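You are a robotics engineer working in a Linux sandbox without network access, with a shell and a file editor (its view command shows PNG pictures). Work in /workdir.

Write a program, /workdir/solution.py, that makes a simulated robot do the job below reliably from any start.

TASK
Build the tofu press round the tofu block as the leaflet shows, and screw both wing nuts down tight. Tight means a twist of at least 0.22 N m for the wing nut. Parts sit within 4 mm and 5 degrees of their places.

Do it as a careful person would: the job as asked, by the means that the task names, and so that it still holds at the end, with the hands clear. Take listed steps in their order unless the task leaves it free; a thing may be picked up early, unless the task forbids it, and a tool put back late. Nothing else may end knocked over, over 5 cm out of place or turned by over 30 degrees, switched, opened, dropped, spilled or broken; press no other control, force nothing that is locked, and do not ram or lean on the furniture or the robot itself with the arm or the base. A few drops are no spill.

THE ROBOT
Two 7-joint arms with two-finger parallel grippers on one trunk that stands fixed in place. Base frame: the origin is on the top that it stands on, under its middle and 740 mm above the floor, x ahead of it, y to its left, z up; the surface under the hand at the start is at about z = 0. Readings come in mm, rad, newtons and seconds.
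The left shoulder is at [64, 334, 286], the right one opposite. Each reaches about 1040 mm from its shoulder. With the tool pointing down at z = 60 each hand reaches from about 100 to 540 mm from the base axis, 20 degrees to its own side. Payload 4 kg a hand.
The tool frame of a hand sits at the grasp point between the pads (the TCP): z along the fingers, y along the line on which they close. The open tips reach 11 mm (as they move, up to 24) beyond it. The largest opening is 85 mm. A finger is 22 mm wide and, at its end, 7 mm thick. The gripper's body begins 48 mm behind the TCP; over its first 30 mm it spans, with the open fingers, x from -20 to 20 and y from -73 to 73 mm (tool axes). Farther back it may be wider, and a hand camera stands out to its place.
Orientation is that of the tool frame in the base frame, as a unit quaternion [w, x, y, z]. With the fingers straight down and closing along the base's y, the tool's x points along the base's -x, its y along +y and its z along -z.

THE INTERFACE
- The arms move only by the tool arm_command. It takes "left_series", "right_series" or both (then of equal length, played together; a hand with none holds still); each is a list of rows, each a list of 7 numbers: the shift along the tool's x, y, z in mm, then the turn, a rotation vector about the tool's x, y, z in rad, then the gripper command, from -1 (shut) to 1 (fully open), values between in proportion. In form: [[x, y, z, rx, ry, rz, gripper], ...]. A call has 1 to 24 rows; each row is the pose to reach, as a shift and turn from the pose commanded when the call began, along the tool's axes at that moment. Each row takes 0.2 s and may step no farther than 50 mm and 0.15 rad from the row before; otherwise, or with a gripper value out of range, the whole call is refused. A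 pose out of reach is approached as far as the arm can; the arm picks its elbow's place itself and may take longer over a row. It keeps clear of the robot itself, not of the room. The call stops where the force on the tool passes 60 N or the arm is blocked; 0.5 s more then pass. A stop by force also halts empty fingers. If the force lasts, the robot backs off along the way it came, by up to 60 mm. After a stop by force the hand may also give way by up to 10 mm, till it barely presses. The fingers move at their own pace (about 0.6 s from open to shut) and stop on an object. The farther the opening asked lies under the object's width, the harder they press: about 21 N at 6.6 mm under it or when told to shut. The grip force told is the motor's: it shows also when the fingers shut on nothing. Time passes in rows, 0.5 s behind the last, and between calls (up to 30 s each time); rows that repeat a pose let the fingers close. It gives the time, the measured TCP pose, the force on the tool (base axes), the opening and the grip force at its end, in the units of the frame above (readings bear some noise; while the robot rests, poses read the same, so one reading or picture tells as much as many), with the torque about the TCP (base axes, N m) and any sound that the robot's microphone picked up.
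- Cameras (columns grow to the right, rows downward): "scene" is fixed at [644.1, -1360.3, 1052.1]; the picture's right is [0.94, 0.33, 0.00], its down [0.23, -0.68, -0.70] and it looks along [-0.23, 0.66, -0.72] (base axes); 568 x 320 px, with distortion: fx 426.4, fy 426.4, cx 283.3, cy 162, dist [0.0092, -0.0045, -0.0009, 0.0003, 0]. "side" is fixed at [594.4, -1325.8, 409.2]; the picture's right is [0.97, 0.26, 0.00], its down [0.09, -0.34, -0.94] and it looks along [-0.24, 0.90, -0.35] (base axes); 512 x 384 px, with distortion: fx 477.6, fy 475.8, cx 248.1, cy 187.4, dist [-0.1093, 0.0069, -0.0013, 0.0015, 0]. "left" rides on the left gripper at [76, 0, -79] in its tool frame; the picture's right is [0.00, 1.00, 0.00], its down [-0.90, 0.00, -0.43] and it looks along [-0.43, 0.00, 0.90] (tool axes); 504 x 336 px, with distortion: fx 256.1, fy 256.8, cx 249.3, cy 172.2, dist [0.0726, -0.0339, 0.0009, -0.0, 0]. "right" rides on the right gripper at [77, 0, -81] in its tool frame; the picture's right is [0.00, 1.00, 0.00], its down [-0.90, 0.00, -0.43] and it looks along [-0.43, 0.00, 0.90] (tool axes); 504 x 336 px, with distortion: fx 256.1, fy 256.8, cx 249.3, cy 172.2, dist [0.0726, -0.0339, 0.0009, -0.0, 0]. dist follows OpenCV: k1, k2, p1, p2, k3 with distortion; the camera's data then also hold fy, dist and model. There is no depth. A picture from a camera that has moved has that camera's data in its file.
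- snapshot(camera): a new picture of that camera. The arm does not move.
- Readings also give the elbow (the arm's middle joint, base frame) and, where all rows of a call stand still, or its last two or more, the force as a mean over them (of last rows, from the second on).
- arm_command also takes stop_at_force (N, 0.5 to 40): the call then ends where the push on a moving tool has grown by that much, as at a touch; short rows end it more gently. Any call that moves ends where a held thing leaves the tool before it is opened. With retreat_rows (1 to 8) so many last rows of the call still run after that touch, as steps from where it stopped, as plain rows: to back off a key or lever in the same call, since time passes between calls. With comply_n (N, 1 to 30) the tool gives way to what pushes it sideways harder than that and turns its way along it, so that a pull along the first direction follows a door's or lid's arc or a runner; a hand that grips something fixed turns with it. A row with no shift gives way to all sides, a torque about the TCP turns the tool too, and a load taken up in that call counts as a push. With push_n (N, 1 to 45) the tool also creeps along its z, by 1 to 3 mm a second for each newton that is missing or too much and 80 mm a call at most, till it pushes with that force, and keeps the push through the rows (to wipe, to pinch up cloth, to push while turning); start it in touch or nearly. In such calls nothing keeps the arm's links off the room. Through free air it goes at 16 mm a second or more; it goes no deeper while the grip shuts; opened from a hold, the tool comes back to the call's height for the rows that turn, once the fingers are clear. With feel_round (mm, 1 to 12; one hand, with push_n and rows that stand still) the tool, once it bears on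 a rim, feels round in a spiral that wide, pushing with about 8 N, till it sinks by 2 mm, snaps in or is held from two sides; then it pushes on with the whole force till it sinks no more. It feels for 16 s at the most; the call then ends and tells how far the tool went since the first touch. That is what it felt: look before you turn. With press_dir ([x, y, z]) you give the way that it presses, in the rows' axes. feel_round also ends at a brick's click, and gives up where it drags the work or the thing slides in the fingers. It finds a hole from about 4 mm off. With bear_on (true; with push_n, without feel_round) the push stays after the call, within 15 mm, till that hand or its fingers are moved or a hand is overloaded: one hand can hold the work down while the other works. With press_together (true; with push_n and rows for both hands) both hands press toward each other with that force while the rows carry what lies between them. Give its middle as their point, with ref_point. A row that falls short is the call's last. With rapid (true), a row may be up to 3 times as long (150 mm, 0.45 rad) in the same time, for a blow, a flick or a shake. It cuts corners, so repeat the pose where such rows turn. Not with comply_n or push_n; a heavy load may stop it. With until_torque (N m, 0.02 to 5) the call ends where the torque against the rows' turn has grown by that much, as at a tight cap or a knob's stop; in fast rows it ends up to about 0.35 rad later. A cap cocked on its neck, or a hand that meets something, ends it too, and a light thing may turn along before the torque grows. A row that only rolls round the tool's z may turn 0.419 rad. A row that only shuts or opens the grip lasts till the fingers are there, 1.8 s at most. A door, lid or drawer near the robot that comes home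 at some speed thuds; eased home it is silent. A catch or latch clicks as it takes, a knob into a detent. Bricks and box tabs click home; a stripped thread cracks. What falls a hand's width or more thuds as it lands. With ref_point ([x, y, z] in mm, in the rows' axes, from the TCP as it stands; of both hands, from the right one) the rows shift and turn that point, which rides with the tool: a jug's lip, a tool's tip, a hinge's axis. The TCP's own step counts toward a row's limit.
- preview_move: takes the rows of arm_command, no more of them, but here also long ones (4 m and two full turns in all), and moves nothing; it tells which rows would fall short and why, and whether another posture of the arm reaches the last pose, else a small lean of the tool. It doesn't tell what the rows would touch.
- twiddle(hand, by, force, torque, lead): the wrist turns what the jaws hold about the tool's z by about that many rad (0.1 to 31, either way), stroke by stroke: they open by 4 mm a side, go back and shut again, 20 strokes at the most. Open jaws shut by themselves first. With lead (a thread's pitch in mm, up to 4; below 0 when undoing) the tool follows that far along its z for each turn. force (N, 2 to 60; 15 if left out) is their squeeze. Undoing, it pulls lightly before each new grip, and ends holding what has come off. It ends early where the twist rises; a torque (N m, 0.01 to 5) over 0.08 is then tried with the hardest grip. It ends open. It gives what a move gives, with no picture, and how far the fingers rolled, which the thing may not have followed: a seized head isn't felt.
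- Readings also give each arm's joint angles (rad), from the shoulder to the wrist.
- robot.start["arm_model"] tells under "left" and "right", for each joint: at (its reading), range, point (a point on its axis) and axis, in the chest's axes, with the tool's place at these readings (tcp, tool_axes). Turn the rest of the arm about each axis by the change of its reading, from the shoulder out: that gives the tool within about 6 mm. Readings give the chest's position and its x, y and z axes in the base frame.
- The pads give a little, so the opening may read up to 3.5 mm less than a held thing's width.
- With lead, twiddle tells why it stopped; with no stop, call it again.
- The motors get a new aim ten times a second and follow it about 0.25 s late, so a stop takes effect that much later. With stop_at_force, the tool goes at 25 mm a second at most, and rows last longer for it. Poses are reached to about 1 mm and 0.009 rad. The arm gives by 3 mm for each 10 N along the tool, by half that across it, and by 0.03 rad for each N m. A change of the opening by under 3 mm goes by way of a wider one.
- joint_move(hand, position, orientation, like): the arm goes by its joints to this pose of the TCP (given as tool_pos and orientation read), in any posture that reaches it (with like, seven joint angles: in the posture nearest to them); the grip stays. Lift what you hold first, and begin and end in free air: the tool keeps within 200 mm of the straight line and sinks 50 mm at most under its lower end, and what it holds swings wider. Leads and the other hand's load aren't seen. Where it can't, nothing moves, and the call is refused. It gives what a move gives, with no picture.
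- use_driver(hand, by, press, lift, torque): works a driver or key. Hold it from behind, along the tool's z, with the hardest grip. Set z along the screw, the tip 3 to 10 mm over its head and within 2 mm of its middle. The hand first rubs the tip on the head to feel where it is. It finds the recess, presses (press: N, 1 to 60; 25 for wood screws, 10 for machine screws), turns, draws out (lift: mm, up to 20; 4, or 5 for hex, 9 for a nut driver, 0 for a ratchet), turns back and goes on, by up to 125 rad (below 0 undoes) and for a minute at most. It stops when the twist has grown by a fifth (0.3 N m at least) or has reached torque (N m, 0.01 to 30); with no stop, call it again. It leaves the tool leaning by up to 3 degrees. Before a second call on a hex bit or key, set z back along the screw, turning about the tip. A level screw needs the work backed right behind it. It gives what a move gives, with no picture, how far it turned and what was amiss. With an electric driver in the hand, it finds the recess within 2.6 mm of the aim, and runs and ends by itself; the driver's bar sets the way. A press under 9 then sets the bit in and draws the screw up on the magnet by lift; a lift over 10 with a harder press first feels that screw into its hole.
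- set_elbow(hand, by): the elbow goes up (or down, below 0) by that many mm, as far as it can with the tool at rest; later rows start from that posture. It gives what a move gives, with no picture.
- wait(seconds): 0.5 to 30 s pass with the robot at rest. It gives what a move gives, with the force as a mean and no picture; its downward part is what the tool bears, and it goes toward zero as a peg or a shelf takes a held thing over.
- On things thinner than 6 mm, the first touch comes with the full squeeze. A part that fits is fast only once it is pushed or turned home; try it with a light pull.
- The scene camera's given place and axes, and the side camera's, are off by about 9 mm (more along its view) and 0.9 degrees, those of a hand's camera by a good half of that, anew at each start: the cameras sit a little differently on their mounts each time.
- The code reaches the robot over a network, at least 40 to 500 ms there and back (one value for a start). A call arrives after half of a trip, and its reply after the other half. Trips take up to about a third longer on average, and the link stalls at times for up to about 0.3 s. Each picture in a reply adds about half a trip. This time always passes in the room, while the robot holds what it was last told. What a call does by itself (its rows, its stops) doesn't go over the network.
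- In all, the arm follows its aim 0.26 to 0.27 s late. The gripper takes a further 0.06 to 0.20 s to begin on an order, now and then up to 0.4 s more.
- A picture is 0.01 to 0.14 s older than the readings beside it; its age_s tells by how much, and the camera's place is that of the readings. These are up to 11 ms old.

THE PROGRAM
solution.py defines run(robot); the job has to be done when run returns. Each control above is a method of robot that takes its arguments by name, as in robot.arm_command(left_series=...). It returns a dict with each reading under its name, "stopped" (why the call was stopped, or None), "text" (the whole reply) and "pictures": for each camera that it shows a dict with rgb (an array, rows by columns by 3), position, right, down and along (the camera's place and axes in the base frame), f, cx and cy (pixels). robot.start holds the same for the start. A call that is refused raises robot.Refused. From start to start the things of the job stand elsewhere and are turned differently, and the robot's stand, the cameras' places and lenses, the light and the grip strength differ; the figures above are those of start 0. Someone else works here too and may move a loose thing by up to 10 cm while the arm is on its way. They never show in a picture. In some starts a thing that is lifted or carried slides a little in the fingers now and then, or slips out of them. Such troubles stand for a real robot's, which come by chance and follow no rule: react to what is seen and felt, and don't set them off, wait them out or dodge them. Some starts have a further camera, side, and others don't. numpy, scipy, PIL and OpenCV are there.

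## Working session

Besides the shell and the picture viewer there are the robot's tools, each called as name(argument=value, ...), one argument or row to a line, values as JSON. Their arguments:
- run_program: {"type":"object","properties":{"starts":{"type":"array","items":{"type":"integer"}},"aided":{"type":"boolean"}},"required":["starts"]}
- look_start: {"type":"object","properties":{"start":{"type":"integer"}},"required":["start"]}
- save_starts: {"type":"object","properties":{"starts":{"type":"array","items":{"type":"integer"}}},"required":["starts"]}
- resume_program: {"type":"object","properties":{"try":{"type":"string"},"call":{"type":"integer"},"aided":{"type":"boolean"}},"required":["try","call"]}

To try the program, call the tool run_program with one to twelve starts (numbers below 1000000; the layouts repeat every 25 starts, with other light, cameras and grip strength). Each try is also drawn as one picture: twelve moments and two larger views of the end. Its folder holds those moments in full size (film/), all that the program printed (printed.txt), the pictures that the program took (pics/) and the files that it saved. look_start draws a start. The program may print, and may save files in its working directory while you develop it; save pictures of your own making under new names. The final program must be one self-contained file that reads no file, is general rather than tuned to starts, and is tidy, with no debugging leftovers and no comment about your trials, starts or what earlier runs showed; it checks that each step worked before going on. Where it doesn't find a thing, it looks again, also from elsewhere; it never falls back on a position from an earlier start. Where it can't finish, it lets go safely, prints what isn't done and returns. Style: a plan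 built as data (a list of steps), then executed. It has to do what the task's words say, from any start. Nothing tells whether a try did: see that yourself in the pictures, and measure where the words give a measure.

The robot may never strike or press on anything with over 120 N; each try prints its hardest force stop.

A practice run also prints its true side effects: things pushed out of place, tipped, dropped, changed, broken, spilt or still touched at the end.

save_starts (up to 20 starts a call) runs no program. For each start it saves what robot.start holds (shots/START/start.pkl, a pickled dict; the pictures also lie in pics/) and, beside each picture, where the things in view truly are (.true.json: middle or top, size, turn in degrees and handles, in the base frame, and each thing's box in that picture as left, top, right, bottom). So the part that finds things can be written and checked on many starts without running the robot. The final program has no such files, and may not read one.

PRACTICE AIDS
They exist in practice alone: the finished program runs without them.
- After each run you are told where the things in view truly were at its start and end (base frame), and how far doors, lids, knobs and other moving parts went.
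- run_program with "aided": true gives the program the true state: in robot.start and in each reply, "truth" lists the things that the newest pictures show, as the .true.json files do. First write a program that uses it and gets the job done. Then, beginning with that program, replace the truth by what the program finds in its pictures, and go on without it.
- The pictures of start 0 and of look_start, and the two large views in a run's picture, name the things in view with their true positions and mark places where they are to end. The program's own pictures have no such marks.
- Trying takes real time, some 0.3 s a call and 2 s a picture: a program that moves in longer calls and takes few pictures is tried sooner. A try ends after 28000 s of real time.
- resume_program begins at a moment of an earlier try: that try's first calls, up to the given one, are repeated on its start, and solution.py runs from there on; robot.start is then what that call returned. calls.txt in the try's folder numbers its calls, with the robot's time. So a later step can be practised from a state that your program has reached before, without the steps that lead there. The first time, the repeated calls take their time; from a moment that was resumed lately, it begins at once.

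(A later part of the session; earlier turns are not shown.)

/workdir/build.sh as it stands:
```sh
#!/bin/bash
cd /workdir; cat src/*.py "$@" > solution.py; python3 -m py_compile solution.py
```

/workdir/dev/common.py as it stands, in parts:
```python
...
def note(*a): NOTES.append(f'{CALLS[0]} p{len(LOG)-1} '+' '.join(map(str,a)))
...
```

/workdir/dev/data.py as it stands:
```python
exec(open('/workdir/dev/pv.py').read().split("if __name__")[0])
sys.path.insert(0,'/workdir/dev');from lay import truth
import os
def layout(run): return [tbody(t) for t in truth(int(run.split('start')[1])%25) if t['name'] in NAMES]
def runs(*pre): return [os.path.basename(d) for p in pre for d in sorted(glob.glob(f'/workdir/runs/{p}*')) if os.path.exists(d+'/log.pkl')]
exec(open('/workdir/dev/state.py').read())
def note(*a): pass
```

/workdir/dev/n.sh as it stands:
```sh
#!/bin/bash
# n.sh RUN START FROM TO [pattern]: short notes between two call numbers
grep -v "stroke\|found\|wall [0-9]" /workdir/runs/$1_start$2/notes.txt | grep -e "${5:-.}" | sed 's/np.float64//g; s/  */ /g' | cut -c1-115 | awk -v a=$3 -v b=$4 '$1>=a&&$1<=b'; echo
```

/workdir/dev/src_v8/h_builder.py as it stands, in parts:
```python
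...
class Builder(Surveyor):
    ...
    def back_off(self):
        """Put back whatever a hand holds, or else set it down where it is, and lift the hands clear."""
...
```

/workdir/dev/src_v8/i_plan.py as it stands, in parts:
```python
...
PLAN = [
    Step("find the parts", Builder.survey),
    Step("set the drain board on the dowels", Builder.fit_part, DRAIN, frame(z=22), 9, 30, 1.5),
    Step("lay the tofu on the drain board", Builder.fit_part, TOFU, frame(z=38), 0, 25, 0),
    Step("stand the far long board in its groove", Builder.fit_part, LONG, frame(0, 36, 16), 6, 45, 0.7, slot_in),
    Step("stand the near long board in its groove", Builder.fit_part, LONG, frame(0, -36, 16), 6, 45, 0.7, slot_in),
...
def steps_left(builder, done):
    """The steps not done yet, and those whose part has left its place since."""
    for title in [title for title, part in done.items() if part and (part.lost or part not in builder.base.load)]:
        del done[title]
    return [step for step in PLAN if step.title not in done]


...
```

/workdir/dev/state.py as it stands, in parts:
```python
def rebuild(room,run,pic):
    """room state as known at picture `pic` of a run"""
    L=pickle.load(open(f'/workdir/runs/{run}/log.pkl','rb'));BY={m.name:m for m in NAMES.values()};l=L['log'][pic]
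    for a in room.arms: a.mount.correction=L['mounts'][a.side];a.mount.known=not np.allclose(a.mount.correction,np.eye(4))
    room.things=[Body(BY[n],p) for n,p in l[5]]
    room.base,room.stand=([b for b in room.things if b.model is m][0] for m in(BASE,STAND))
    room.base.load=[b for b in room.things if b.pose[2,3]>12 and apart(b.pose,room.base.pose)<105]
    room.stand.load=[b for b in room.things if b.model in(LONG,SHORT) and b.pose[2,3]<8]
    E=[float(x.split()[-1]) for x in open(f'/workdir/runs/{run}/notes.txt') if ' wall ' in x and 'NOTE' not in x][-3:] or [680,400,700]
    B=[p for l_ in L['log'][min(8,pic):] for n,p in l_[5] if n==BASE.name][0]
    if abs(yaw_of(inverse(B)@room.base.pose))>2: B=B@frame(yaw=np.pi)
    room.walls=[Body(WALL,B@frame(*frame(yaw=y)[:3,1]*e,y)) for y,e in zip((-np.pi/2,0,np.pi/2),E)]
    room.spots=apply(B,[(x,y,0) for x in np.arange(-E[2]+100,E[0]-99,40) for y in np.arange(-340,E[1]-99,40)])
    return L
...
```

```bash
cd /workdir && cat dev/x5.py dev/resume.py dev/logged.py dev/common.py; cat src/d_arm.py
```

```text
WHERE=('029_start339',29)
def trial(room):
    body=[b for b in room.things if b.model in HOLDS and keeled(b.pose)][0]
    def tr(arm):
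        arm.picture();T=[t for t in LOG[-1][4] if t['name']==body.model.name];t=min(T,key=lambda t:norm(body.middle()-t['centre']));note('   T',t['centre'],t['foot_top_z'],t['yaw'],t['tilt']);return t
    for force in (4,8):
        t0=time.process_time();arm,pose,shift=best_drag(room,body);note('drag',arm.side,show(pose),shift,180-np.degrees(tilt_of(pose)),time.process_time()-t0)
        arm.fingers(0);room.travel(arm,raised(pose,HOVER));tr(arm)
        arm.line(raised(pose,5),5,stop_at_force=3);arm.line(raised(pose,-6),1,stop_at_force=2);note('touch',arm.pose[2,3]-pose[2,3],arm.force)
        arm.press([motion(shift*max(k,0)/18)@arm.aim for k in range(-3,19)],force);note('dragged',arm.pose[:3,3]-pose[:3,3],arm.force,arm.stopped)
        arm.line(raised(arm.aim,HOVER),8);tr(arm)
        room.recover(body,body.pose)
# ./build.sh dev/common.py dev/logged.py dev/state.py dev/resume.py dev/xN.py ; xN sets WHERE=(run,pic) and trial(room)
def _run(robot):
    L=pickle.load(open(f'/workdir/runs/{WHERE[0]}/log.pkl','rb'));robot.start=robot.r.start=L['start'];room=Builder(robot);rebuild(room,*WHERE)
    r=robot.wait(seconds=.5)
    for a in room.arms:
        a.read(r);a.aim=a.pose;a.width=a.opening
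        if a.pose[2,3]>900: room.parked.add(a)
    trial(room)
_run=run;_init=Builder.__init__;ROOM=[]
def _keep(self,robot): _init(self,robot);ROOM.append(self)
Builder.__init__=_keep
def _pic(self):
    r=self.robot.snapshot(camera=self.side);d=r['pictures'][self.side]
    LOG.append((self.side,d,self.pose,self.opening,r.get('truth'),[(b.model.name,b.pose) for b in ROOM[0].things],self.held and (self.held.model.name,ROOM[0].first_grip)));return Picture(d,self.mount,self.pose,self.opening)
Arm.picture=_pic
def run(robot):
    t0=time.process_time()
    try: _run(Spy(robot))
    except Exception: note('CRASH',traceback.format_exc())
    finally:
        note('cpu',round(time.process_time()-t0))
        pickle.dump(dict(log=LOG,start=robot.start,mounts={a.side:a.mount.correction for a in ROOM[0].arms}),open('log.pkl','wb'));open('notes.txt','w').write('\n'.join(NOTES)+'\n')
import pickle,time,traceback
np.set_printoptions(suppress=True,linewidth=200)
NAMES={'press base':BASE,'tofu press leaflet':LEAFLET,'drain board':DRAIN,'tofu block':TOFU,'long side board':LONG,'short end board':SHORT,'pressing lid':LID,'cross bar':BAR,'wing nut':NUT,'board stand':STAND,'oblong saucer':SAUCER}
def tbody(t):
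    m=NAMES[t['name']];return Body(m,frame(*t['centre'][:2],t['foot_top_z'][0],np.radians(t['yaw']+(90 if m in(LONG,SHORT,NUT) else 0))))
def show(T): return np.r_[T[:3,3].round(2),np.degrees(turn_of(T)).round(2)]+0.
NOTES=[];CALLS=[0];LOG=[]
def note(*a): NOTES.append(f'{CALLS[0]} p{len(LOG)-1} '+' '.join(map(str,a)))
class Spy:
    def __init__(s,r): s.r=r;s.start=r.start;s.Refused=r.Refused
    def __getattr__(s,n):
        def f(**k):
            CALLS[0]+=1;s.last=getattr(s.r,n)(**k);return s.last
        return f
# -------------------------------------------------------------------- arms

LINK_RADIUS = 52.0
GIVE = 0.3              # mm that the arm yields for each newton


class Chain:
    """The kinematics of one arm."""

    def __init__(self, model, chest):
        self.range = np.array(model["range"], float)
        self.points = apply(chest, model["point"])
        self.axes = np.array(model["axis"]) @ chest[:3, :3].T
        self.axes /= norm(self.axes)[:, None]
        self.tool = chest @ motion(model["tcp"], turn_of(np.array(model["tool_axes"]).T))
        self.points, self.axes, self.tool = self.forward(-np.array(model["at"]))
        self.shoulder = np.append(self.points[0, :2], self.points[1, 2])
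        self.upper, self.lower, self.hand = np.diff([*self.points[(1, 3, 5), 2], self.tool[2, 3]])
        self.senses = np.where(np.arange(7) % 2, 1, np.sign(self.axes[:, 2]))

    def forward(self, angles):
        """A point on each joint, each joint's axis and the tool's pose."""
        rotation, shift, points, axes = np.eye(3), np.zeros(3), [], []
        for point, axis, angle in zip(self.points, self.axes, angles):
            points.append(rotation @ point + shift)
            axes.append(rotation @ axis)
            rotation = rotation @ turn(axis * angle)
            shift = points[-1] - rotation @ point
        pose = np.eye(4)
        pose[:3, :3], pose[:3, 3] = rotation, shift
        return np.array(points), np.array(axes), pose @ self.tool

    def solve(self, pose, margin=0.05):
        """The joint angles that reach a pose with the elbow up, or None."""
        wrist = pose[:3, 3] - self.hand * pose[:3, 2] - self.shoulder
        span = norm(wrist)
        cosine = (span ** 2 - self.upper ** 2 - self.lower ** 2) / (2 * self.upper * self.lower)
        if not -0.9 < cosine < 0.965 or norm(wrist[:2]) < 120:
            return None
        heading, bend = np.arctan2(wrist[1], wrist[0]), np.arccos(cosine)
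        lean = np.arccos(wrist[2] / span) - np.arctan2(self.lower * np.sin(bend), self.upper + self.lower * cosine)
        hand = (turn((0, 0, heading)) @ turn((0, lean + bend, 0))).T @ pose[:3, :3] @ self.tool[:3, :3].T
        angles = self.senses * (heading, lean, 0, bend, np.arctan2(hand[1, 2], hand[0, 2]),
                                np.arccos(np.clip(hand[2, 2], -1, 1)), np.arctan2(hand[2, 1], -hand[2, 0]))
        if angles[5] < 0.25 or abs(angles[4]) > 1.9:
            return None
        free = [0, 1, 3, 4, 5, 6]
        for _ in range(2):
            points, axes, tool = self.forward(angles)
            slopes = np.hstack([np.cross(axes, tool[:3, 3] - points), axes]).T
            miss = np.append(pose[:3, 3] - tool[:3, 3], cv2.Rodrigues(pose[:3, :3] @ tool[:3, :3].T)[0])
            angles[free] += np.linalg.solve(slopes[:, free], miss)
        angles = wrap(angles)
        inside = (angles > self.range[:, 0] + margin) & (angles < self.range[:, 1] - margin)
        return angles if inside.all() else None


class Arm:
    """One arm: its readings, its plain moves, its fingers and its camera."""

    def __init__(self, robot, side):
        self.robot, self.side = robot, side
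        chest = motion(robot.start["chest position"], turn_of(np.array(robot.start["chest axes"]).T))
        self.chain = Chain(robot.start["arm_model"][side], chest)
        self.mount = Mount()
        self.held = self.grip = None        # the body in the fingers, and its pose in the tool frame
        self.clasp = 0.0                    # the opening at which the fingers closed on it
        self.read(robot.start)
        self.aim, self.width = self.pose, FULL_OPENING
        self.camera = inverse(self.pose) @ camera_pose(robot.start["pictures"][side])

    def read(self, reply):
        def reading(name):
            return np.array(reply[f"{self.side}_{name}"], float)

        self.pose = motion(reading("tool_pos"), Rotation.from_quat(np.roll(reading("orientation"), -1)).as_rotvec())
        self.angles, self.opening = reading("joint angles"), float(reading("opening"))
        self.force, self.moment = reading("contact_force"), reading("moment")
        self.stopped = reply["stopped"]
        if self.stopped and "as was asked" not in self.stopped and "amount asked" not in self.stopped or "sound" in reply["text"]:  #D
            note("  !!", self.stopped, [l for l in reply["text"].split("\n") if "sound" in l], self.force)  #D
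        if self.held:
            self.held.pose = self.pose @ self.grip
            if self.opening < (self.clasp + self.width) / 2:
                body, self.held, self.aim = self.held, None, self.pose
                body.lost = True
                raise Trouble(f"the {body.model.name} slipped out of the fingers")

    def send(self, control, **arguments):
        try:
            self.read(control(**arguments))
        except self.robot.Refused as refusal:
            raise Refusal(f"the {self.side} arm refused a move: {refusal}") from refusal

    def picture(self):
        data = self.robot.snapshot(camera=self.side)["pictures"][self.side]
        return Picture(data, self.mount, self.pose, self.opening)

    def links(self, angles):
        """Spheres that stand for the links between shoulder and hand."""
        points, _, tool = self.chain.forward(angles)
        joints = [(2 * points[1] + points[3]) / 3, *points[3:6], apply(tool, (0, 0, -175))]
        centres = np.vstack([np.linspace(a, b, 5) for a, b in zip(joints, joints[1:])])
        return np.column_stack([centres, np.full(len(centres), LINK_RADIUS)])

    def spheres(self, angles, spacing=16.0):
        """Spheres that stand for the links, the hand and what it holds."""
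        tool = self.chain.forward(angles)[2]
        parts = [self.links(angles), placed(tool, hand_spheres(round(self.opening), spacing))]
        if self.held:
            parts.append(placed(tool @ self.grip, self.held.model.spheres(spacing)))
        return np.vstack(parts)

    def play(self, poses, **options):
        """Run one call through tool poses. Tells whether it ran to its end."""
        steps = [inverse(self.aim) @ pose for pose in poses]
        grip = float(2 * self.width / FULL_OPENING - 1)
        rows = [[*step[:3, 3].tolist(), *turn_of(step).tolist(), grip] for step in steps]
        self.send(self.robot.arm_command, **{f"{self.side}_series": rows}, **options)
        if not self.stopped:
            crept = self.pose[2, 3] - GIVE * self.force[2] - poses[-1][2, 3]
            self.aim = raised(poses[-1], crept if "push_n" in options else 0)
        elif "row's line" in str(self.stopped):
            way = [between(a, b, share) for a, b in zip([self.aim, *poses], poses) for share in np.linspace(0, 1, 30)]
            self.aim = min(way, key=lambda pose: distance(pose, self.pose))
        else:
            self.aim = self.pose
        if distance(self.aim, self.pose) > 6:
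            self.aim = self.pose
        return not self.stopped

    def line(self, goal, stride=20.0, **options):
        """Move straight to a pose, by at most `stride` a row."""
        step = inverse(self.aim) @ goal
        count = int(max(norm(step[:3, 3]) / stride, norm(turn_of(step)) / 0.1)) + 1
        poses = [between(self.aim, goal, k / count) for k in range(1, count + 1)]
        return all(self.play(poses[k:k + 24], **options) for k in range(0, count, 24))

    def press(self, poses, force, **options):
        """Go through poses while pushing straight down."""
        return self.play(poses, push_n=force, press_dir=(-self.aim[2, :3]).tolist(), **options)

    def fingers(self, width):
        self.width = np.clip(width, 0, FULL_OPENING)
        self.play([self.aim] * 2)

    def roll(self, angle, **options):
        """Turn about the tool's own axis."""
        count = min(24, int(abs(angle) / 0.15) + 1)
        return self.play([self.aim @ frame(yaw=angle * (row + 1) / count) for row in range(count)], **options)

    def swing(self, angles):
        """Go by the joints to a posture."""
        goal = self.chain.forward(angles)[2]
        orientation = np.roll(Rotation.from_matrix(goal[:3, :3]).as_quat(), 1)
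        self.send(self.robot.joint_move, hand=self.side, position=goal[:3, 3].tolist(),
                  orientation=orientation.tolist(), like=angles.tolist())
        self.aim = self.pose if self.stopped else goal
        if self.stopped:
            raise Trouble(f"the {self.side} arm was stopped: {self.stopped}")
```

```bash
cd /workdir && cat > dev/x6.py <<'EOF'
WHERE=('029_start330',121)
def trial(room):
    done={s.title:None for s in PLAN[:9]};failures=Counter()
    while (left:=steps_left(room,done)) and failures[left[0].title]<5:
        step=left[0];note(step.title)
        try: done[step.title]=step.skill(room,step)
        except Trouble as t:
            note('TROUBLE',t);failures[step.title]+=1;room.back_off()
EOF
./build.sh dev/common.py dev/logged.py dev/state.py dev/resume.py dev/x6.py
```

```text
(no output)
```

resume_program(
  try="029_start330",
  call=606,
  aided=true,
)

```text
start 330: the program ran to its end; ended at 2582 s after 3006 calls; force stops 0; side effects: none; picture: runs/032_start330/film.png
truly, at the start (base frame, mm): drain board middle [349.0, 323.0, 8.0], turned 21.0 degrees; tofu block middle [280.0, -441.0, 22.0], turned -7.0 degrees; long side board middle [337.0, -242.0, 43.0], turned -4.0 degrees; long side board middle [385.0, -245.0, 43.0], turned -4.0 degrees; short end board middle [241.0, -236.0, 40.0], turned -4.0 degrees; short end board middle [289.0, -239.0, 40.0], turned -4.0 degrees; pressing lid middle [246.0, -17.0, 20.0], turned -93.0 degrees; cross bar middle [117.0, 85.0, 8.0], turned 179.0 degrees; wing nut middle [128.0, -78.0, 11.0], turned 153.0 degrees; wing nut middle [489.0, -28.0, 11.0], turned 112.0 degrees; board stand middle [313.0, -240.0, 8.0], turned -94.0 degrees;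 tofu press leaflet middle [632.0, -27.0, 133.0], turned -86.0 degrees; press base middle [370.0, 0.0, 71.0], turned -90.0 degrees; oblong saucer middle [280.0, -441.0, 5.0], turned -4.0 degrees
truly, at the end (base frame, mm): long side board middle [334.0, 0.0, 53.0], turned 0.0 degrees; long side board middle [406.0, 0.0, 53.0], turned 0.0 degrees; short end board middle [369.0, -61.0, 56.0], turned 90.0 degrees; short end board middle [370.0, 61.0, 56.0], turned -90.0 degrees; pressing lid middle [369.0, 0.0, 94.0], turned -90.0 degrees; cross bar middle [371.0, 0.0, 122.0], turned 90.0 degrees; wing nut middle [370.0, -99.0, 140.0], turned 152.0 degrees; wing nut middle [452.0, -42.0, 11.0], turned 88.0 degrees
```

```bash
cd /workdir && dev/n.sh 032 330 0 99999 'TROUBLE\|NOTE\|grasp\|CRASH\|nut' | head -90
```

```text
1 p-1 put the first wing nut on its rod
5 p0 recognise wing nut [ 0.33 0.03 0. 0. 0. -0.24] [(0.91, 0.95)]
5 p0 grasp right 2.9 30 46
28 p5 screw the first wing nut down tight
113 p7 put the second wing nut on its rod
698 p23 TROUBLE no wing nut is to be seen
698 p23 put the second wing nut on its rod
1275 p35 TROUBLE no wing nut is to be seen
1275 p35 put the second wing nut on its rod
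1852 p47 TROUBLE no wing nut is to be seen
1852 p47 put the second wing nut on its rod
2429 p59 TROUBLE no wing nut is to be seen
2429 p59 put the second wing nut on its rod
3006 p71 TROUBLE no wing nut is to be seen
```

```bash
cd /workdir && sed -i 's/if b.pose\[2,3\]>12 and apart/if b.pose[2,3]>12 and tilt_of(b.pose)<.1 and apart/' dev/state.py && ./build.sh dev/common.py dev/logged.py dev/state.py dev/resume.py dev/x6.py
```

```text
(no output)
```

resume_program(
  try="029_start330",
  call=606,
  aided=true,
)

```text
start 330: the program ran to its end; ended at 2266 s after 348 calls; force stops 0; side effects: none; picture: runs/033_start330/film.png
truly, at the start (base frame, mm): drain board middle [349.0, 323.0, 8.0], turned 21.0 degrees; tofu block middle [280.0, -441.0, 22.0], turned -7.0 degrees; long side board middle [337.0, -242.0, 43.0], turned -4.0 degrees; long side board middle [385.0, -245.0, 43.0], turned -4.0 degrees; short end board middle [241.0, -236.0, 40.0], turned -4.0 degrees; short end board middle [289.0, -239.0, 40.0], turned -4.0 degrees; pressing lid middle [246.0, -17.0, 20.0], turned -93.0 degrees; cross bar middle [117.0, 85.0, 8.0], turned 179.0 degrees; wing nut middle [128.0, -78.0, 11.0], turned 153.0 degrees; wing nut middle [489.0, -28.0, 11.0], turned 112.0 degrees; board stand middle [313.0, -240.0, 8.0], turned -94.0 degrees; tofu press leaflet middle [632.0, -27.0, 133.0], turned -86.0 degrees; press base middle [370.0, 0.0, 71.0], turned -90.0 degrees; oblong saucer middle [280.0, -441.0, 5.0], turned -4.0 degrees
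truly, at the end (base frame, mm): long side board middle [334.0, 0.0, 53.0], turned 0.0 degrees; long side board middle [406.0, 0.0, 53.0], turned 0.0 degrees; short end board middle [369.0, -61.0, 56.0], turned 90.0 degrees; short end board middle [371.0, 61.0, 56.0], turned -90.0 degrees; pressing lid middle [369.0, 0.0, 94.0], turned -90.0 degrees; cross bar middle [371.0, 0.0, 122.0], turned 90.0 degrees; wing nut middle [370.0, -99.0, 140.0], turned 154.0 degrees; wing nut middle [370.0, 99.0, 140.0], turned -178.0 degrees
```

```bash
cd /workdir && dev/n.sh 033 330 0 99999 'TROUBLE\|NOTE\|grasp\|CRASH\|nut\|!!\|twists' | head -90
```

```text
1 p-1 put the first wing nut on its rod
5 p0 recognise wing nut False []
5 p0 grasp right 5.3 179 46
22 p4 !! stopped in row 1 (right hand): the held thing left the tool; the commanded pose is now the measured one []
22 p4 TROUBLE the wing nut slipped out of the fingers
23 p4 put the first wing nut on its rod
31 p7 NOTE fallen wing nut [ 469.8 -180.12 20.98] 179 1.93 0.74
37 p10 NOTE fallen wing nut [ 469.8 -180.19 20.9 ] 179 1.92 0.76
40 p11 recognise wing nut False []
40 p11 grasp right 1.6 157L 46
45 p12 TROUBLE the wing nut does not show under the hand
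46 p12 put the first wing nut on its rod
50 p13 recognise wing nut [ 0.09 -0.34 0. 0. 0. -0.73] [(0.93, 0.96)]
50 p13 grasp right 2.9 30 46
73 p18 screw the first wing nut down tight
153 p19 twists [(-0.01), (0.01), (0.03), (0.14), (0.23), (0.32), (0.35), (0.42), (0.48)] [-0.5 -0.6 -0.1] 24.9
157 p20 put the second wing nut on its rod
160 p21 recognise wing nut False []
160 p21 grasp right 2.6 157L 46
189 p28 NOTE fallen wing nut [ 452.27 -180.72 9.63] 99 2.31 0.98
195 p31 NOTE fallen wing nut [ 452.37 -180.67 9.29] 98 2.23 0.9
198 p32 recognise wing nut False []
198 p32 grasp right 3.6 76L 46
227 p39 NOTE fallen wing nut [ 469.8 -180.44 -1.08] 0 2.12 0.88
233 p42 NOTE fallen wing nut [ 469.82 -180.12 -0.75] 0 2.16 0.93
236 p43 recognise wing nut [-0.14 -0.15 0.55 0. 0. 0.11] [(0.93, 0.96), (0.67, 0.57)]
236 p43 grasp right 0.1 0 46
265 p48 screw the second wing nut down tight
341 p49 twists [(0.02), (0.13), (0.21), (0.23), (0.24), (0.28), (0.31), (0.38), (0.48), (0.47)] [0.1 0.3 0. ] 24.5
```

```bash
cd /workdir && ./build.sh dev/common.py dev/logged.py && time OMP_NUM_THREADS=1 timeout 570 python3 dev/fake.py 0 25 2>&1 | cut -c1-220
```

```text
0 ok r0 r7 r0 r0 r15 r15 l15 l22 r7 l0 14s 
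1 ok r7 r7 r0 r0 r15 r15 l0 l22 r7 l0 12s 
2 ok r7 r7 r0 r0 r15 r37 l0 l0 l0 r0 11s 
3 ok r7 r7 r0 r0 r15 r15 r15 l15 r0 l22 11s 
4 ok r7 r7 r0 r0 r37 r37 r0 r0 r37 r15 8s 
5 ok r7 r7 r0 r0 r15 r15 r0 r0 r15 r22 10s 
6 ok r7 r7 r0 r0 r15 r15 r0 r0 r22 r22 10s 
7 ok r15 r7 r0 r0 r15 r15 r0 r7 r7 r0 12s {'unreachable row [ 383. -166.   99.]': 1}
8 ok r0 r7 r0 r0 r15 r15 r15 r0 r7 r15 10s 
9 ok l0 r7L r7 r0 r0 r15 r15 r7 l0 r7 l0 15s 
10 ok r7 r7 r0 r0 r15 r15 r0 r30 r22 l0 13s 
11 ok r7 r7 r0 r0 r15 r15 r7 r30 r15 r37 10s 
12 ok r7 r7 r0 r0 r15 r15 r30 r15 r7 l15 9s 
13 ok r7 r0 r0 r0 r15 r37 r0 r0 r0 r0 9s 
14 ok r7 r7 r0 r0 r15 r15 r15 l0 r7 r0 11s {'unreachable row [ 383. -166.   99.]': 1}
15 ok l7 r7 r0 r0 r15 r15 l0 l37 r0 l15 10s 
16 ok r7 r7 r0 r0 r15 r15 r7 r0 l0 r37 10s 
17 ok l7 r7 r0 r0 r15 r15 l7 r30 l15 l15 10s 
18 ok l22 l7 r7 r0 r0 r15 r15 r30 l0 r0 r0 13s 
19 ok r7 r0 r0 r0 r15 r15 r15 r0 r0 r0 10s 
20 ok r15 r7 r0 r0 r15 r37 r0 r15 l15 l7 13s 
21 ok r7 r0 r0 r0 r15 r37 r22 r0 r7 l0 10s 
22 ok r7 r7 r0 r0 r15 r37 l0 l0 r0 r7 13s 
23 ok r15 r7 r0 r0 r15 r15 r37 r0 r0 r7 13s 
24 ok r7 r7 r0 r0 r37 r15 r22 r0 r30 r37 11s 
real	2m24.315s
user	4m32.998s
sys	0m2.725s
```

```bash
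cd /workdir && rm -rf dev/src_v8 && cp -r src dev/src_v8 && ./build.sh dev/common.py dev/logged.py
```

```text
(no output)
```

run_program(
  starts=[602,603,608,609,610,612,613,617,620,621,622,623],
)

```text
start 602: the program ran to its end; ended at 1357 s after 554 calls; force stops 0; side effects: none; picture: runs/034_start602/film.png
truly, at the start (base frame, mm): drain board middle [280.0, 259.0, 8.0], turned -161.0 degrees; tofu block middle [350.0, -562.0, 22.0], turned -19.0 degrees; long side board middle [366.0, -351.0, 43.0], turned -4.0 degrees; long side board middle [413.0, -355.0, 43.0], turned -4.0 degrees; short end board middle [270.0, -344.0, 40.0], turned -4.0 degrees; short end board middle [318.0, -348.0, 40.0], turned -4.0 degrees; pressing lid middle [186.0, -337.0, 20.0], turned -94.0 degrees; cross bar middle [339.0, 115.0, 8.0], turned 10.0 degrees; wing nut middle [196.0, -151.0, 11.0], turned -129.0 degrees; wing nut middle [217.0, 4.0, 11.0], turned -166.0 degrees; press base middle [370.0, -100.0, 71.0], turned -90.0 degrees; tofu press leaflet middle [580.0, -64.0, 133.0], turned -92.0 degrees; oblong saucer middle [350.0, -562.0, 5.0], turned -16.0 degrees; board stand middle [342.0, -349.0, 8.0], turned -94.0 degrees
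truly, at the end (base frame, mm): drain board middle [369.0, -99.0, 30.0], turned 90.0 degrees; tofu block middle [370.0, -99.0, 56.0], turned 89.0 degrees; long side board middle [405.0, -99.0, 53.0], turned 0.0 degrees; long side board middle [333.0, -99.0, 53.0], turned 0.0 degrees; short end board middle [369.0, -38.0, 56.0], turned -91.0 degrees; short end board middle [369.0, -160.0, 56.0], turned -91.0 degrees; pressing lid middle [370.0, -99.0, 94.0], turned -90.0 degrees; cross bar middle [370.0, -99.0, 122.0], turned -91.0 degrees; wing nut middle [369.0, -199.0, 140.0], turned -149.0 degrees; wing nut middle [370.0, -1.0, 140.0], turned 122.0 degrees
lay the lid on the tofu: the left arm has no free way
lay the lid on the tofu: the left arm has no free way
The press is built and both wing nuts are tight.

start 603: the program ran to its end; ended at 1161 s after 510 calls; force stops 0; side effects: none; picture: runs/034_start603/film.png
truly, at the start (base frame, mm): drain board middle [180.0, 66.0, 8.0], turned -83.0 degrees; tofu block middle [549.0, -578.0, 22.0], turned 64.0 degrees; long side board middle [487.0, -340.0, 43.0], turned 48.0 degrees; long side board middle [519.0, -304.0, 43.0], turned 48.0 degrees; short end board middle [423.0, -411.0, 40.0], turned 48.0 degrees; short end board middle [455.0, -375.0, 40.0], turned 48.0 degrees; pressing lid middle [225.0, -473.0, 20.0], turned 113.0 degrees; cross bar middle [31.0, -179.0, 8.0], turned -162.0 degrees; wing nut middle [153.0, -300.0, 11.0], turned -137.0 degrees; wing nut middle [528.0, -194.0, 11.0], turned 18.0 degrees; oblong saucer middle [549.0, -578.0, 5.0], turned 67.0 degrees; tofu press leaflet middle [579.0, 3.0, 133.0], turned -46.0 degrees; board stand middle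 [471.0, -358.0, 8.0], turned -42.0 degrees; press base middle [332.0, -163.0, 71.0], turned -45.0 degrees
truly, at the end (base frame, mm): drain board middle [332.0, -163.0, 30.0], turned -45.0 degrees; tofu block middle [333.0, -162.0, 56.0], turned 135.0 degrees; long side board middle [306.0, -188.0, 53.0], turned 45.0 degrees; long side board middle [357.0, -137.0, 53.0], turned 45.0 degrees; short end board middle [288.0, -119.0, 56.0], turned 135.0 degrees; short end board middle [374.0, -206.0, 56.0], turned -45.0 degrees; pressing lid middle [332.0, -162.0, 94.0], turned 135.0 degrees; cross bar middle [332.0, -163.0, 122.0], turned 135.0 degrees; wing nut middle [262.0, -92.0, 140.0], turned -158.0 degrees; wing nut middle [402.0, -233.0, 140.0], turned -104.0 degrees
The press is built and both wing nuts are tight.

start 608: the program ran to its end; ended at 1346 s after 541 calls; force stops 0; side effects: none; picture: runs/034_start608/film.png
truly, at the start (base frame, mm): drain board middle [112.0, 78.0, 8.0], turned -74.0 degrees; tofu block middle [394.0, -510.0, 18.0], turned -50.0 degrees; long side board middle [560.0, -271.0, 43.0], turned 55.0 degrees; long side board middle [588.0, -231.0, 43.0], turned 55.0 degrees; short end board middle [505.0, -349.0, 40.0], turned 55.0 degrees; short end board middle [533.0, -310.0, 40.0], turned 55.0 degrees; pressing lid middle [268.0, -361.0, 20.0], turned -59.0 degrees; cross bar middle [200.0, -25.0, 8.0], turned 44.0 degrees; wing nut middle [176.0, -143.0, 11.0], turned 9.0 degrees; wing nut middle [288.0, -243.0, 11.0], turned -89.0 degrees; tofu press leaflet middle [527.0, 92.0, 133.0], turned -37.0 degrees; press base middle [368.0, -127.0, 71.0], turned -45.0 degrees; board stand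 middle [547.0, -290.0, 8.0], turned -35.0 degrees; oblong saucer middle [619.0, -463.0, 5.0], turned 45.0 degrees
truly, at the end (base frame, mm): drain board middle [367.0, -128.0, 30.0], turned -45.0 degrees; tofu block middle [367.0, -128.0, 56.0], turned -45.0 degrees; long side board middle [341.0, -154.0, 53.0], turned 45.0 degrees; long side board middle [392.0, -103.0, 53.0], turned 45.0 degrees; short end board middle [323.0, -85.0, 56.0], turned 135.0 degrees; short end board middle [409.0, -171.0, 56.0], turned 135.0 degrees; pressing lid middle [367.0, -128.0, 94.0], turned -45.0 degrees; cross bar middle [367.0, -127.0, 122.0], turned -45.0 degrees; wing nut middle [297.0, -58.0, 140.0], turned -73.0 degrees; wing nut middle [437.0, -198.0, 140.0], turned -162.0 degrees
set the drain board on the dowels: the drain board slipped out of the fingers
set the drain board on the dowels: the drain board slipped out of the fingers
The press is built and both wing nuts are tight.

start 609: the program ran to its end; ended at 1616 s after 657 calls; force stops 0; side effects: none; picture: runs/034_start609/film.png
truly, at the start (base frame, mm): drain board middle [107.0, -94.0, 8.0], turned -120.0 degrees; tofu block middle [763.0, -616.0, 18.0], turned 67.0 degrees; long side board middle [553.0, -411.0, 43.0], turned 47.0 degrees; long side board middle [586.0, -377.0, 43.0], turned 47.0 degrees; short end board middle [487.0, -481.0, 40.0], turned 47.0 degrees; short end board middle [520.0, -446.0, 40.0], turned 47.0 degrees; pressing lid middle [325.0, -410.0, 20.0], turned 48.0 degrees; cross bar middle [248.0, -129.0, 8.0], turned 47.0 degrees; wing nut middle [295.0, -289.0, 11.0], turned 129.0 degrees; wing nut middle [203.0, -296.0, 11.0],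 turned 77.0 degrees; tofu press leaflet middle [587.0, -113.0, 133.0], turned -45.0 degrees; press base middle [403.0, -233.0, 71.0], turned -45.0 degrees; board stand middle [537.0, -429.0, 8.0], turned -43.0 degrees; oblong saucer middle [654.0, -569.0, 5.0], turned 45.0 degrees
truly, at the end (base frame, mm): drain board middle [403.0, -234.0, 30.0], turned 135.0 degrees; tofu block middle [403.0, -233.0, 56.0], turned 135.0 degrees; long side board middle [378.0, -259.0, 53.0], turned 45.0 degrees; long side board middle [429.0, -208.0, 53.0], turned 45.0 degrees; short end board middle [360.0, -191.0, 56.0], turned 135.0 degrees; short end board middle [446.0, -277.0, 56.0], turned 135.0 degrees; pressing lid middle [404.0, -233.0, 94.0], turned -45.0 degrees; cross bar middle [404.0, -234.0, 122.0], turned 135.0 degrees; wing nut middle [473.0, -304.0, 140.0], turned 108.0 degrees; wing nut middle [333.0, -163.0, 140.0], turned 20.0 degrees
set the drain board on the dowels: the drain board slipped out of the fingers
slide the cross bar over the rods: the cross bar slipped out of the fingers
The press is built and both wing nuts are tight.

start 610: the program ran to its end; ended at 1173 s after 501 calls; force stops 0; side effects: none; picture: runs/034_start610/film.png
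truly, at the start (base frame, mm): drain board middle [239.0, 39.0, 8.0], turned 50.0 degrees; tofu block middle [734.0, -558.0, 22.0], turned 59.0 degrees; long side board middle [585.0, -410.0, 43.0], turned 46.0 degrees; long side board middle [618.0, -375.0, 43.0], turned 46.0 degrees; short end board middle [518.0, -479.0, 40.0], turned 46.0 degrees; short end board middle [551.0, -444.0, 40.0], turned 46.0 degrees; pressing lid middle [341.0, -489.0, 20.0], turned 121.0 degrees; cross bar middle [281.0, -111.0, 8.0], turned 48.0 degrees; wing nut middle [165.0, -224.0, 11.0], turned 81.0 degrees; wing nut middle [242.0, -347.0, 11.0], turned 63.0 degrees; tofu press leaflet middle [640.0, -110.0, 133.0], turned -44.0 degrees; press base middle [403.0, -233.0, 71.0], turned -45.0 degrees; board stand middle [568.0, -427.0, 8.0], turned -44.0 degrees; oblong saucer middle [734.0, -558.0, 5.0], turned 62.0 degrees
truly, at the end (base frame, mm): drain board middle [404.0, -233.0, 30.0], turned -45.0 degrees; tofu block middle [404.0, -233.0, 56.0], turned 135.0 degrees; long side board middle [379.0, -259.0, 53.0], turned 45.0 degrees; long side board middle [429.0, -208.0, 53.0], turned 45.0 degrees; short end board middle [361.0, -191.0, 56.0], turned 135.0 degrees; short end board middle [447.0, -277.0, 56.0], turned -45.0 degrees; pressing lid middle [403.0, -233.0, 94.0], turned 135.0 degrees; cross bar middle [403.0, -234.0, 122.0], turned -45.0 degrees; wing nut middle [333.0, -163.0, 140.0], turned 48.0 degrees; wing nut middle [473.0, -303.0, 140.0], turned -71.0 degrees
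slide the cross bar over the rods: the cross bar does not show under the hand
The press is built and both wing nuts are tight.

start 612: the program ran to its end; ended at 1210 s after 541 calls; force stops 0; side effects: none; picture: runs/034_start612/film.png
truly, at the start (base frame, mm): drain board middle [164.0, -47.0, 8.0], turned 25.0 degrees; tofu block middle [273.0, -583.0, 18.0], turned -111.0 degrees; long side board middle [559.0, -425.0, 43.0], turned 45.0 degrees; long side board middle [593.0, -391.0, 43.0], turned 45.0 degrees; short end board middle [491.0, -493.0, 40.0], turned 45.0 degrees; short end board middle [525.0, -459.0, 40.0], turned 45.0 degrees; pressing lid middle [225.0, -454.0, 20.0], turned 57.0 degrees; cross bar middle [195.0, -184.0, 8.0], turned 50.0 degrees; wing nut middle [443.0, -259.0, 11.0], turned 147.0 degrees; wing nut middle [155.0, -341.0, 11.0], turned -5.0 degrees; tofu press leaflet middle [534.0, -117.0, 133.0], turned -40.0 degrees; oblong saucer middle [583.0, -640.0, 5.0], turned 45.0 degrees; board stand middle [542.0, -442.0, 8.0], turned -45.0 degrees; press base middle [332.0, -304.0, 71.0], turned -45.0 degrees
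truly, at the end (base frame, mm): drain board middle [333.0, -305.0, 30.0], turned -46.0 degrees; tofu block middle [331.0, -302.0, 56.0], turned -46.0 degrees; long side board middle [358.0, -280.0, 53.0], turned 44.0 degrees; long side board middle [307.0, -330.0, 53.0], turned 45.0 degrees; short end board middle [376.0, -349.0, 56.0], turned -45.0 degrees; short end board middle [290.0, -261.0, 56.0], turned 134.0 degrees; pressing lid middle [332.0, -304.0, 94.0], turned 135.0 degrees; cross bar middle [332.0, -304.0, 122.0], turned 135.0 degrees; wing nut middle [402.0, -375.0, 140.0], turned 78.0 degrees; wing nut middle [263.0, -234.0, 140.0], turned -99.0 degrees
put the second wing nut on its rod: the left arm refused a move: it found no way there; nothing moved
put the second wing nut on its rod: the fingers did not close properly on the wing nut
The press is built and both wing nuts are tight.

start 613: the program ran to its end; ended at 1122 s after 482 calls; force stops 0; side effects: none; picture: runs/034_start613/film.png
truly, at the start (base frame, mm): drain board middle [390.0, 306.0, 8.0], turned -19.0 degrees; tofu block middle [394.0, -435.0, 22.0], turned -9.0 degrees; long side board middle [302.0, -254.0, 43.0], turned 0.0 degrees; long side board middle [350.0, -254.0, 43.0], turned 0.0 degrees; short end board middle [206.0, -254.0, 40.0], turned 0.0 degrees; short end board middle [254.0, -254.0, 40.0], turned 0.0 degrees; pressing lid middle [141.0, 50.0, 20.0], turned 159.0 degrees; cross bar middle [340.0, 180.0, 8.0], turned 2.0 degrees; wing nut middle [281.0, 280.0, 11.0], turned 129.0 degrees; wing nut middle [240.0, 83.0, 11.0], turned 113.0 degrees; tofu press leaflet middle [586.0, -67.0, 133.0], turned -94.0 degrees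; press base middle [370.0, 0.0, 71.0], turned -90.0 degrees; board stand middle [278.0, -254.0, 8.0], turned -90.0 degrees
truly, at the end (base frame, mm): drain board middle [369.0, 0.0, 30.0], turned -91.0 degrees; tofu block middle [370.0, 0.0, 56.0], turned 90.0 degrees; long side board middle [333.0, 0.0, 53.0], turned -1.0 degrees; long side board middle [405.0, 0.0, 53.0], turned -1.0 degrees; short end board middle [370.0, 61.0, 56.0], turned 90.0 degrees; short end board middle [368.0, -61.0, 56.0], turned -90.0 degrees; pressing lid middle [369.0, 1.0, 94.0], turned 90.0 degrees; cross bar middle [369.0, 1.0, 122.0], turned -91.0 degrees; wing nut middle [370.0, 99.0, 140.0], turned 61.0 degrees; wing nut middle [368.0, -99.0, 140.0], turned 4.0 degrees
The press is built and both wing nuts are tight.

start 617: the program ran to its end; ended at 1238 s after 528 calls; force stops 0; side effects: none; picture: runs/034_start617/film.png
truly, at the start (base frame, mm): drain board middle [205.0, -40.0, 8.0], turned 63.0 degrees; tofu block middle [649.0, -619.0, 22.0], turned 70.0 degrees; long side board middle [628.0, -337.0, 43.0], turned 44.0 degrees; long side board middle [662.0, -303.0, 43.0], turned 44.0 degrees; short end board middle [559.0, -403.0, 40.0], turned 44.0 degrees; short end board middle [593.0, -370.0, 40.0], turned 44.0 degrees; pressing lid middle [283.0, -376.0, 20.0], turned -111.0 degrees; cross bar middle [284.0, -117.0, 8.0], turned -129.0 degrees; wing nut middle [271.0, -254.0, 11.0], turned -37.0 degrees; wing nut middle [164.0, -310.0, 11.0], turned -156.0 degrees; tofu press leaflet middle [568.0, -11.0, 133.0], turned -46.0 degrees; press base middle [403.0, -233.0, 71.0], turned -45.0 degrees; board stand middle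 [610.0, -353.0, 8.0], turned -46.0 degrees
truly, at the end (base frame, mm): drain board middle [403.0, -234.0, 30.0], turned 135.0 degrees; tofu block middle [403.0, -234.0, 56.0], turned 134.0 degrees; long side board middle [428.0, -208.0, 53.0], turned 44.0 degrees; long side board middle [377.0, -258.0, 53.0], turned 45.0 degrees; short end board middle [445.0, -277.0, 56.0], turned -45.0 degrees; short end board middle [359.0, -189.0, 56.0], turned 135.0 degrees; pressing lid middle [401.0, -232.0, 94.0], turned -45.0 degrees; cross bar middle [402.0, -233.0, 122.0], turned -45.0 degrees; wing nut middle [472.0, -304.0, 140.0], turned -164.0 degrees; wing nut middle [333.0, -163.0, 140.0], turned 163.0 degrees
The press is built and both wing nuts are tight.

start 620: the program ran to its end; ended at 1504 s after 581 calls; force stops 0; side effects: none; picture: runs/034_start620/film.png
truly, at the start (base frame, mm): drain board middle [150.0, -40.0, 8.0], turned -1.0 degrees; tofu block middle [621.0, -750.0, 18.0], turned -150.0 degrees; long side board middle [561.0, -428.0, 43.0], turned 35.0 degrees; long side board middle [600.0, -400.0, 43.0], turned 35.0 degrees; short end board middle [482.0, -484.0, 40.0], turned 35.0 degrees; short end board middle [521.0, -456.0, 40.0], turned 35.0 degrees; pressing lid middle [301.0, -565.0, 20.0], turned 164.0 degrees; cross bar middle [214.0, -173.0, 8.0], turned 39.0 degrees; wing nut middle [203.0, -281.0, 11.0], turned -35.0 degrees; wing nut middle [74.0, -143.0, 11.0], turned 167.0 degrees; tofu press leaflet middle [560.0, -112.0, 133.0], turned -39.0 degrees; board stand middle [541.0, -442.0, 8.0], turned -55.0 degrees; press base middle [368.0, -269.0, 71.0], turned -45.0 degrees; oblong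 saucer middle [625.0, -660.0, 5.0], turned 17.0 degrees
truly, at the end (base frame, mm): drain board middle [368.0, -268.0, 30.0], turned -45.0 degrees; tofu block middle [368.0, -269.0, 56.0], turned -45.0 degrees; long side board middle [393.0, -244.0, 53.0], turned 45.0 degrees; long side board middle [342.0, -294.0, 53.0], turned 45.0 degrees; short end board middle [324.0, -226.0, 56.0], turned -45.0 degrees; short end board middle [410.0, -313.0, 56.0], turned -45.0 degrees; pressing lid middle [366.0, -268.0, 94.0], turned 134.0 degrees; cross bar middle [368.0, -270.0, 122.0], turned -45.0 degrees; wing nut middle [437.0, -339.0, 140.0], turned -9.0 degrees; wing nut middle [298.0, -198.0, 140.0], turned 138.0 degrees
slide the cross bar over the rods: the pictures of the left camera do not agree
slide the cross bar over the rods: the cross bar does not show under the hand
The press is built and both wing nuts are tight.

start 621: the program ran to its end; ended at 1243 s after 559 calls; force stops 0; side effects: none; picture: runs/034_start621/film.png
truly, at the start (base frame, mm): drain board middle [145.0, 116.0, 8.0], turned -3.0 degrees; tofu block middle [381.0, -432.0, 18.0], turned -32.0 degrees; long side board middle [546.0, -290.0, 43.0], turned 46.0 degrees; long side board middle [579.0, -255.0, 43.0], turned 46.0 degrees; short end board middle [479.0, -359.0, 40.0], turned 46.0 degrees; short end board middle [512.0, -324.0, 40.0], turned 46.0 degrees; pressing lid middle [275.0, -309.0, 20.0], turned 67.0 degrees; cross bar middle [194.0, -51.0, 8.0], turned -140.0 degrees; wing nut middle [208.0, -146.0, 11.0], turned -76.0 degrees; wing nut middle [135.0, -187.0, 11.0], turned -131.0 degrees; tofu press leaflet middle [579.0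, -30.0, 133.0], turned -48.0 degrees; press base middle [368.0, -127.0, 71.0], turned -45.0 degrees; oblong saucer middle [619.0, -463.0, 5.0], turned 45.0 degrees; board stand middle [529.0, -307.0, 8.0], turned -44.0 degrees
truly, at the end (base frame, mm): drain board middle [367.0, -127.0, 30.0], turned -45.0 degrees; tofu block middle [367.0, -127.0, 56.0], turned -45.0 degrees; long side board middle [342.0, -153.0, 53.0], turned 45.0 degrees; long side board middle [393.0, -102.0, 53.0], turned 45.0 degrees; short end board middle [323.0, -85.0, 56.0], turned -45.0 degrees; short end board middle [411.0, -171.0, 56.0], turned 135.0 degrees; pressing lid middle [367.0, -128.0, 94.0], turned -45.0 degrees; cross bar middle [368.0, -128.0, 122.0], turned 135.0 degrees; wing nut middle [438.0, -197.0, 140.0], turned -133.0 degrees; wing nut middle [297.0, -58.0, 140.0], turned -132.0 degrees
stand the far long board in its groove: the long side board does not go in
The press is built and both wing nuts are tight.

start 622: the program ran to its end; ended at 1274 s after 522 calls; force stops 0; side effects: none; picture: runs/034_start622/film.png
truly, at the start (base frame, mm): drain board middle [248.0, 68.0, 8.0], turned 31.0 degrees; tofu block middle [709.0, -486.0, 22.0], turned 70.0 degrees; long side board middle [545.0, -359.0, 43.0], turned 42.0 degrees; long side board middle [581.0, -327.0, 43.0], turned 42.0 degrees; short end board middle [474.0, -424.0, 40.0], turned 42.0 degrees; short end board middle [510.0, -391.0, 40.0], turned 42.0 degrees; pressing lid middle [168.0, -194.0, 20.0], turned 154.0 degrees; cross bar middle [210.0, -116.0, 8.0], turned -47.0 degrees; wing nut middle [377.0, -301.0, 11.0], turned 92.0 degrees; wing nut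 middle [346.0, -410.0, 11.0], turned -153.0 degrees; tofu press leaflet middle [621.0, 22.0, 133.0], turned -45.0 degrees; press base middle [403.0, -163.0, 71.0], turned -45.0 degrees; board stand middle [528.0, -375.0, 8.0], turned -48.0 degrees; oblong saucer middle [709.0, -486.0, 5.0], turned 73.0 degrees
truly, at the end (base frame, mm): drain board middle [403.0, -162.0, 30.0], turned -45.0 degrees; tofu block middle [403.0, -163.0, 56.0], turned 135.0 degrees; long side board middle [377.0, -187.0, 53.0], turned 45.0 degrees; long side board middle [428.0, -136.0, 53.0], turned 45.0 degrees; short end board middle [359.0, -119.0, 56.0], turned -45.0 degrees; short end board middle [446.0, -205.0, 56.0], turned 135.0 degrees; pressing lid middle [403.0, -162.0, 94.0], turned 135.0 degrees; cross bar middle [403.0, -163.0, 122.0], turned -45.0 degrees; wing nut middle [473.0, -233.0, 140.0], turned 37.0 degrees; wing nut middle [333.0, -92.0, 140.0], turned -129.0 degrees
put the first wing nut on its rod: the wing nut does not show under the hand
The press is built and both wing nuts are tight.

start 623: the program ran to its end; ended at 1464 s after 573 calls; force stops 0; side effects: none; picture: runs/034_start623/film.png
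truly, at the start (base frame, mm): drain board middle [202.0, 271.0, 8.0], turned -16.0 degrees; tofu block middle [296.0, -545.0, 18.0], turned -157.0 degrees; long side board middle [391.0, -245.0, 43.0], turned 0.0 degrees; long side board middle [439.0, -244.0, 43.0], turned 0.0 degrees; short end board middle [295.0, -245.0, 40.0], turned 0.0 degrees; short end board middle [343.0, -245.0, 40.0], turned 0.0 degrees; pressing lid middle [109.0, -86.0, 20.0], turned 62.0 degrees; cross bar middle [416.0, 244.0, 8.0], turned -173.0 degrees; wing nut middle [126.0, 25.0, 11.0], turned 0.0 degrees; wing nut middle [510.0, 48.0, 11.0], turned 103.0 degrees; press base middle [370.0, 0.0, 71.0], turned -90.0 degrees; tofu press leaflet middle [658.0, 8.0, 133.0], turned -91.0 degrees; board stand middle [367.0, -245.0, 8.0], turned -90.0 degrees; oblong saucer middle [310.0, -415.0, 5.0], turned 0.0 degrees
truly, at the end (base frame, mm): drain board middle [370.0, 1.0, 30.0], turned -90.0 degrees; tofu block middle [370.0, 0.0, 56.0], turned -90.0 degrees; long side board middle [406.0, 1.0, 53.0], turned 0.0 degrees; long side board middle [334.0, 1.0, 53.0], turned 0.0 degrees; short end board middle [369.0, 61.0, 56.0], turned -90.0 degrees; short end board middle [370.0, -60.0, 56.0], turned 90.0 degrees; pressing lid middle [370.0, 1.0, 94.0], turned 90.0 degrees; cross bar middle [370.0, 1.0, 122.0], turned 90.0 degrees; wing nut middle [370.0, 99.0, 140.0], turned -55.0 degrees; wing nut middle [370.0, -99.0, 140.0], turned -25.0 degrees
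The press is built and both wing nuts are tight.
```

```bash
cd /workdir; dev/n.sh 034 612 0 140 | cut -c1-170; echo ......; grep -n "second wing nut" runs/034_start612/notes.txt | head -3
```

```text
0 p-1 find the parts
21 p7 mount right [-2.81 1.43 8.84 0.13 0.01 0.07] [ 332.12 -305.18 0. 0. 0. -45.05] 0.9731927927605679
21 p7 set the drain board on the dowels
24 p8 recognise drain board [-0.36 0.5 0. 0. 0. -0.08] [(0.91, 0.99)]
24 p8 grasp right 2.1 7 57
29 p9 near 1.0
31 p9 shut 56.9 [0.1 0. 1.7]
32 p10 near 1.0
40 p12 slip [ 0.6 -0.78 0.4 0. -0.07 -0.04] 1.0 1.0 56.9
40 p12 follow press base [-0.44 -0.01 -0.06] 0.99
45 p12 peck [ 0.5 0.03 0.4 -0.04 -0.05 0.07] [0. 0.9 0.1] the force
51 p13 follow press base [ 0.17 -0.12 0.01] 1.0
51 p13 set [ 0.36 0.03 -0.01] 0.99
51 p13 lay the tofu on the drain board
55 p14 recognise tofu block [ 0.39 -0.71 0. 0. 0. 0.33] [(0.99, 0.97)]
55 p14 grasp right 0.7 7 52
60 p15 near 0.85
62 p15 shut 52.2 [ 0.2 -0.7 0.5]
63 p16 near 0.69
71 p18 slip [ 0.1 0.36 0.15 -0.02 0.1 0.03] 0.81 0.87 52.2
71 p18 follow press base [-0.27 0.52 0.06] 0.96
75 p18 peck [ 0.61 -0.8 0.55 -0.07 0.1 -0.09] [ 0. 0.1 -1.9] the force
81 p19 follow press base [ 0.46 -0.37 -0.04] 0.98
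81 p19 set [ 2.45 -0.6 -0.12] 0.94
81 p19 stand the far long board in its groove
85 p20 follow board stand [-0.29 0.45 -0.07] 0.88
85 p20 recognise long side board False []
85 p20 grasp right 2.3 0 12
90 p21 near 0.97
92 p21 shut 11.8 [0.6 0.1 0.4]
93 p22 near 0.86
101 p24 slip [-0.24 -0.82 -0.03 0.03 -0.05 0.15] 0.83 0.83 11.8
101 p24 follow press base [-0.46 -0.15 -0.03] 0.98
103 p24 in [ 0.72 0.14 0.7 0.16 0.15 -0.02] [-0.1 0.5 -0.1] 
104 p24 pushed [ 0.76 0.17 0.15 0.29 -0.17 0.09] [-1.7 3.3 5.5] 
110 p25 follow press base [ 0.42 0.22 -0.04] 0.98
110 p25 set [ 0.39 -0.58 -0.01] 0.92
110 p25 stand the near long board in its groove
114 p26 follow board stand [-0.21 -0.1 -0.02] 0.96
114 p26 recognise long side board False []
114 p26 grasp right 2.2 0 12
119 p27 near 0.93
121 p27 shut 11.5 [-0.3 -0.6 -0.1]
122 p28 near 0.8
130 p30 slip [-0.19 -1.01 0.14 0. -0.06 0.19] 0.74 0.87 11.5
130 p30 follow press base [-0.29 -0.22 0.07] 0.88
132 p30 in [ 0.34 -0.64 0.57 -0.24 0.15 0.1 ] [-0.9 1.1 -0.6] 
133 p30 pushed [ 0.35 -0.46 0.03 -0.26 -0.1 0.1 ] [-2.9 1.2 4.7] 
139 p31 follow press base [ 0.2 0.15 -0.13] 0.84
139 p31 set [ 0.37 0.07 -0.07] 0.93
139 p31 slot the first short board over them

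......
140:364 p63 put the second wing nut on its rod
150:404 p72 put the second wing nut on its rod
157:420 p75 put the second wing nut on its rod
```

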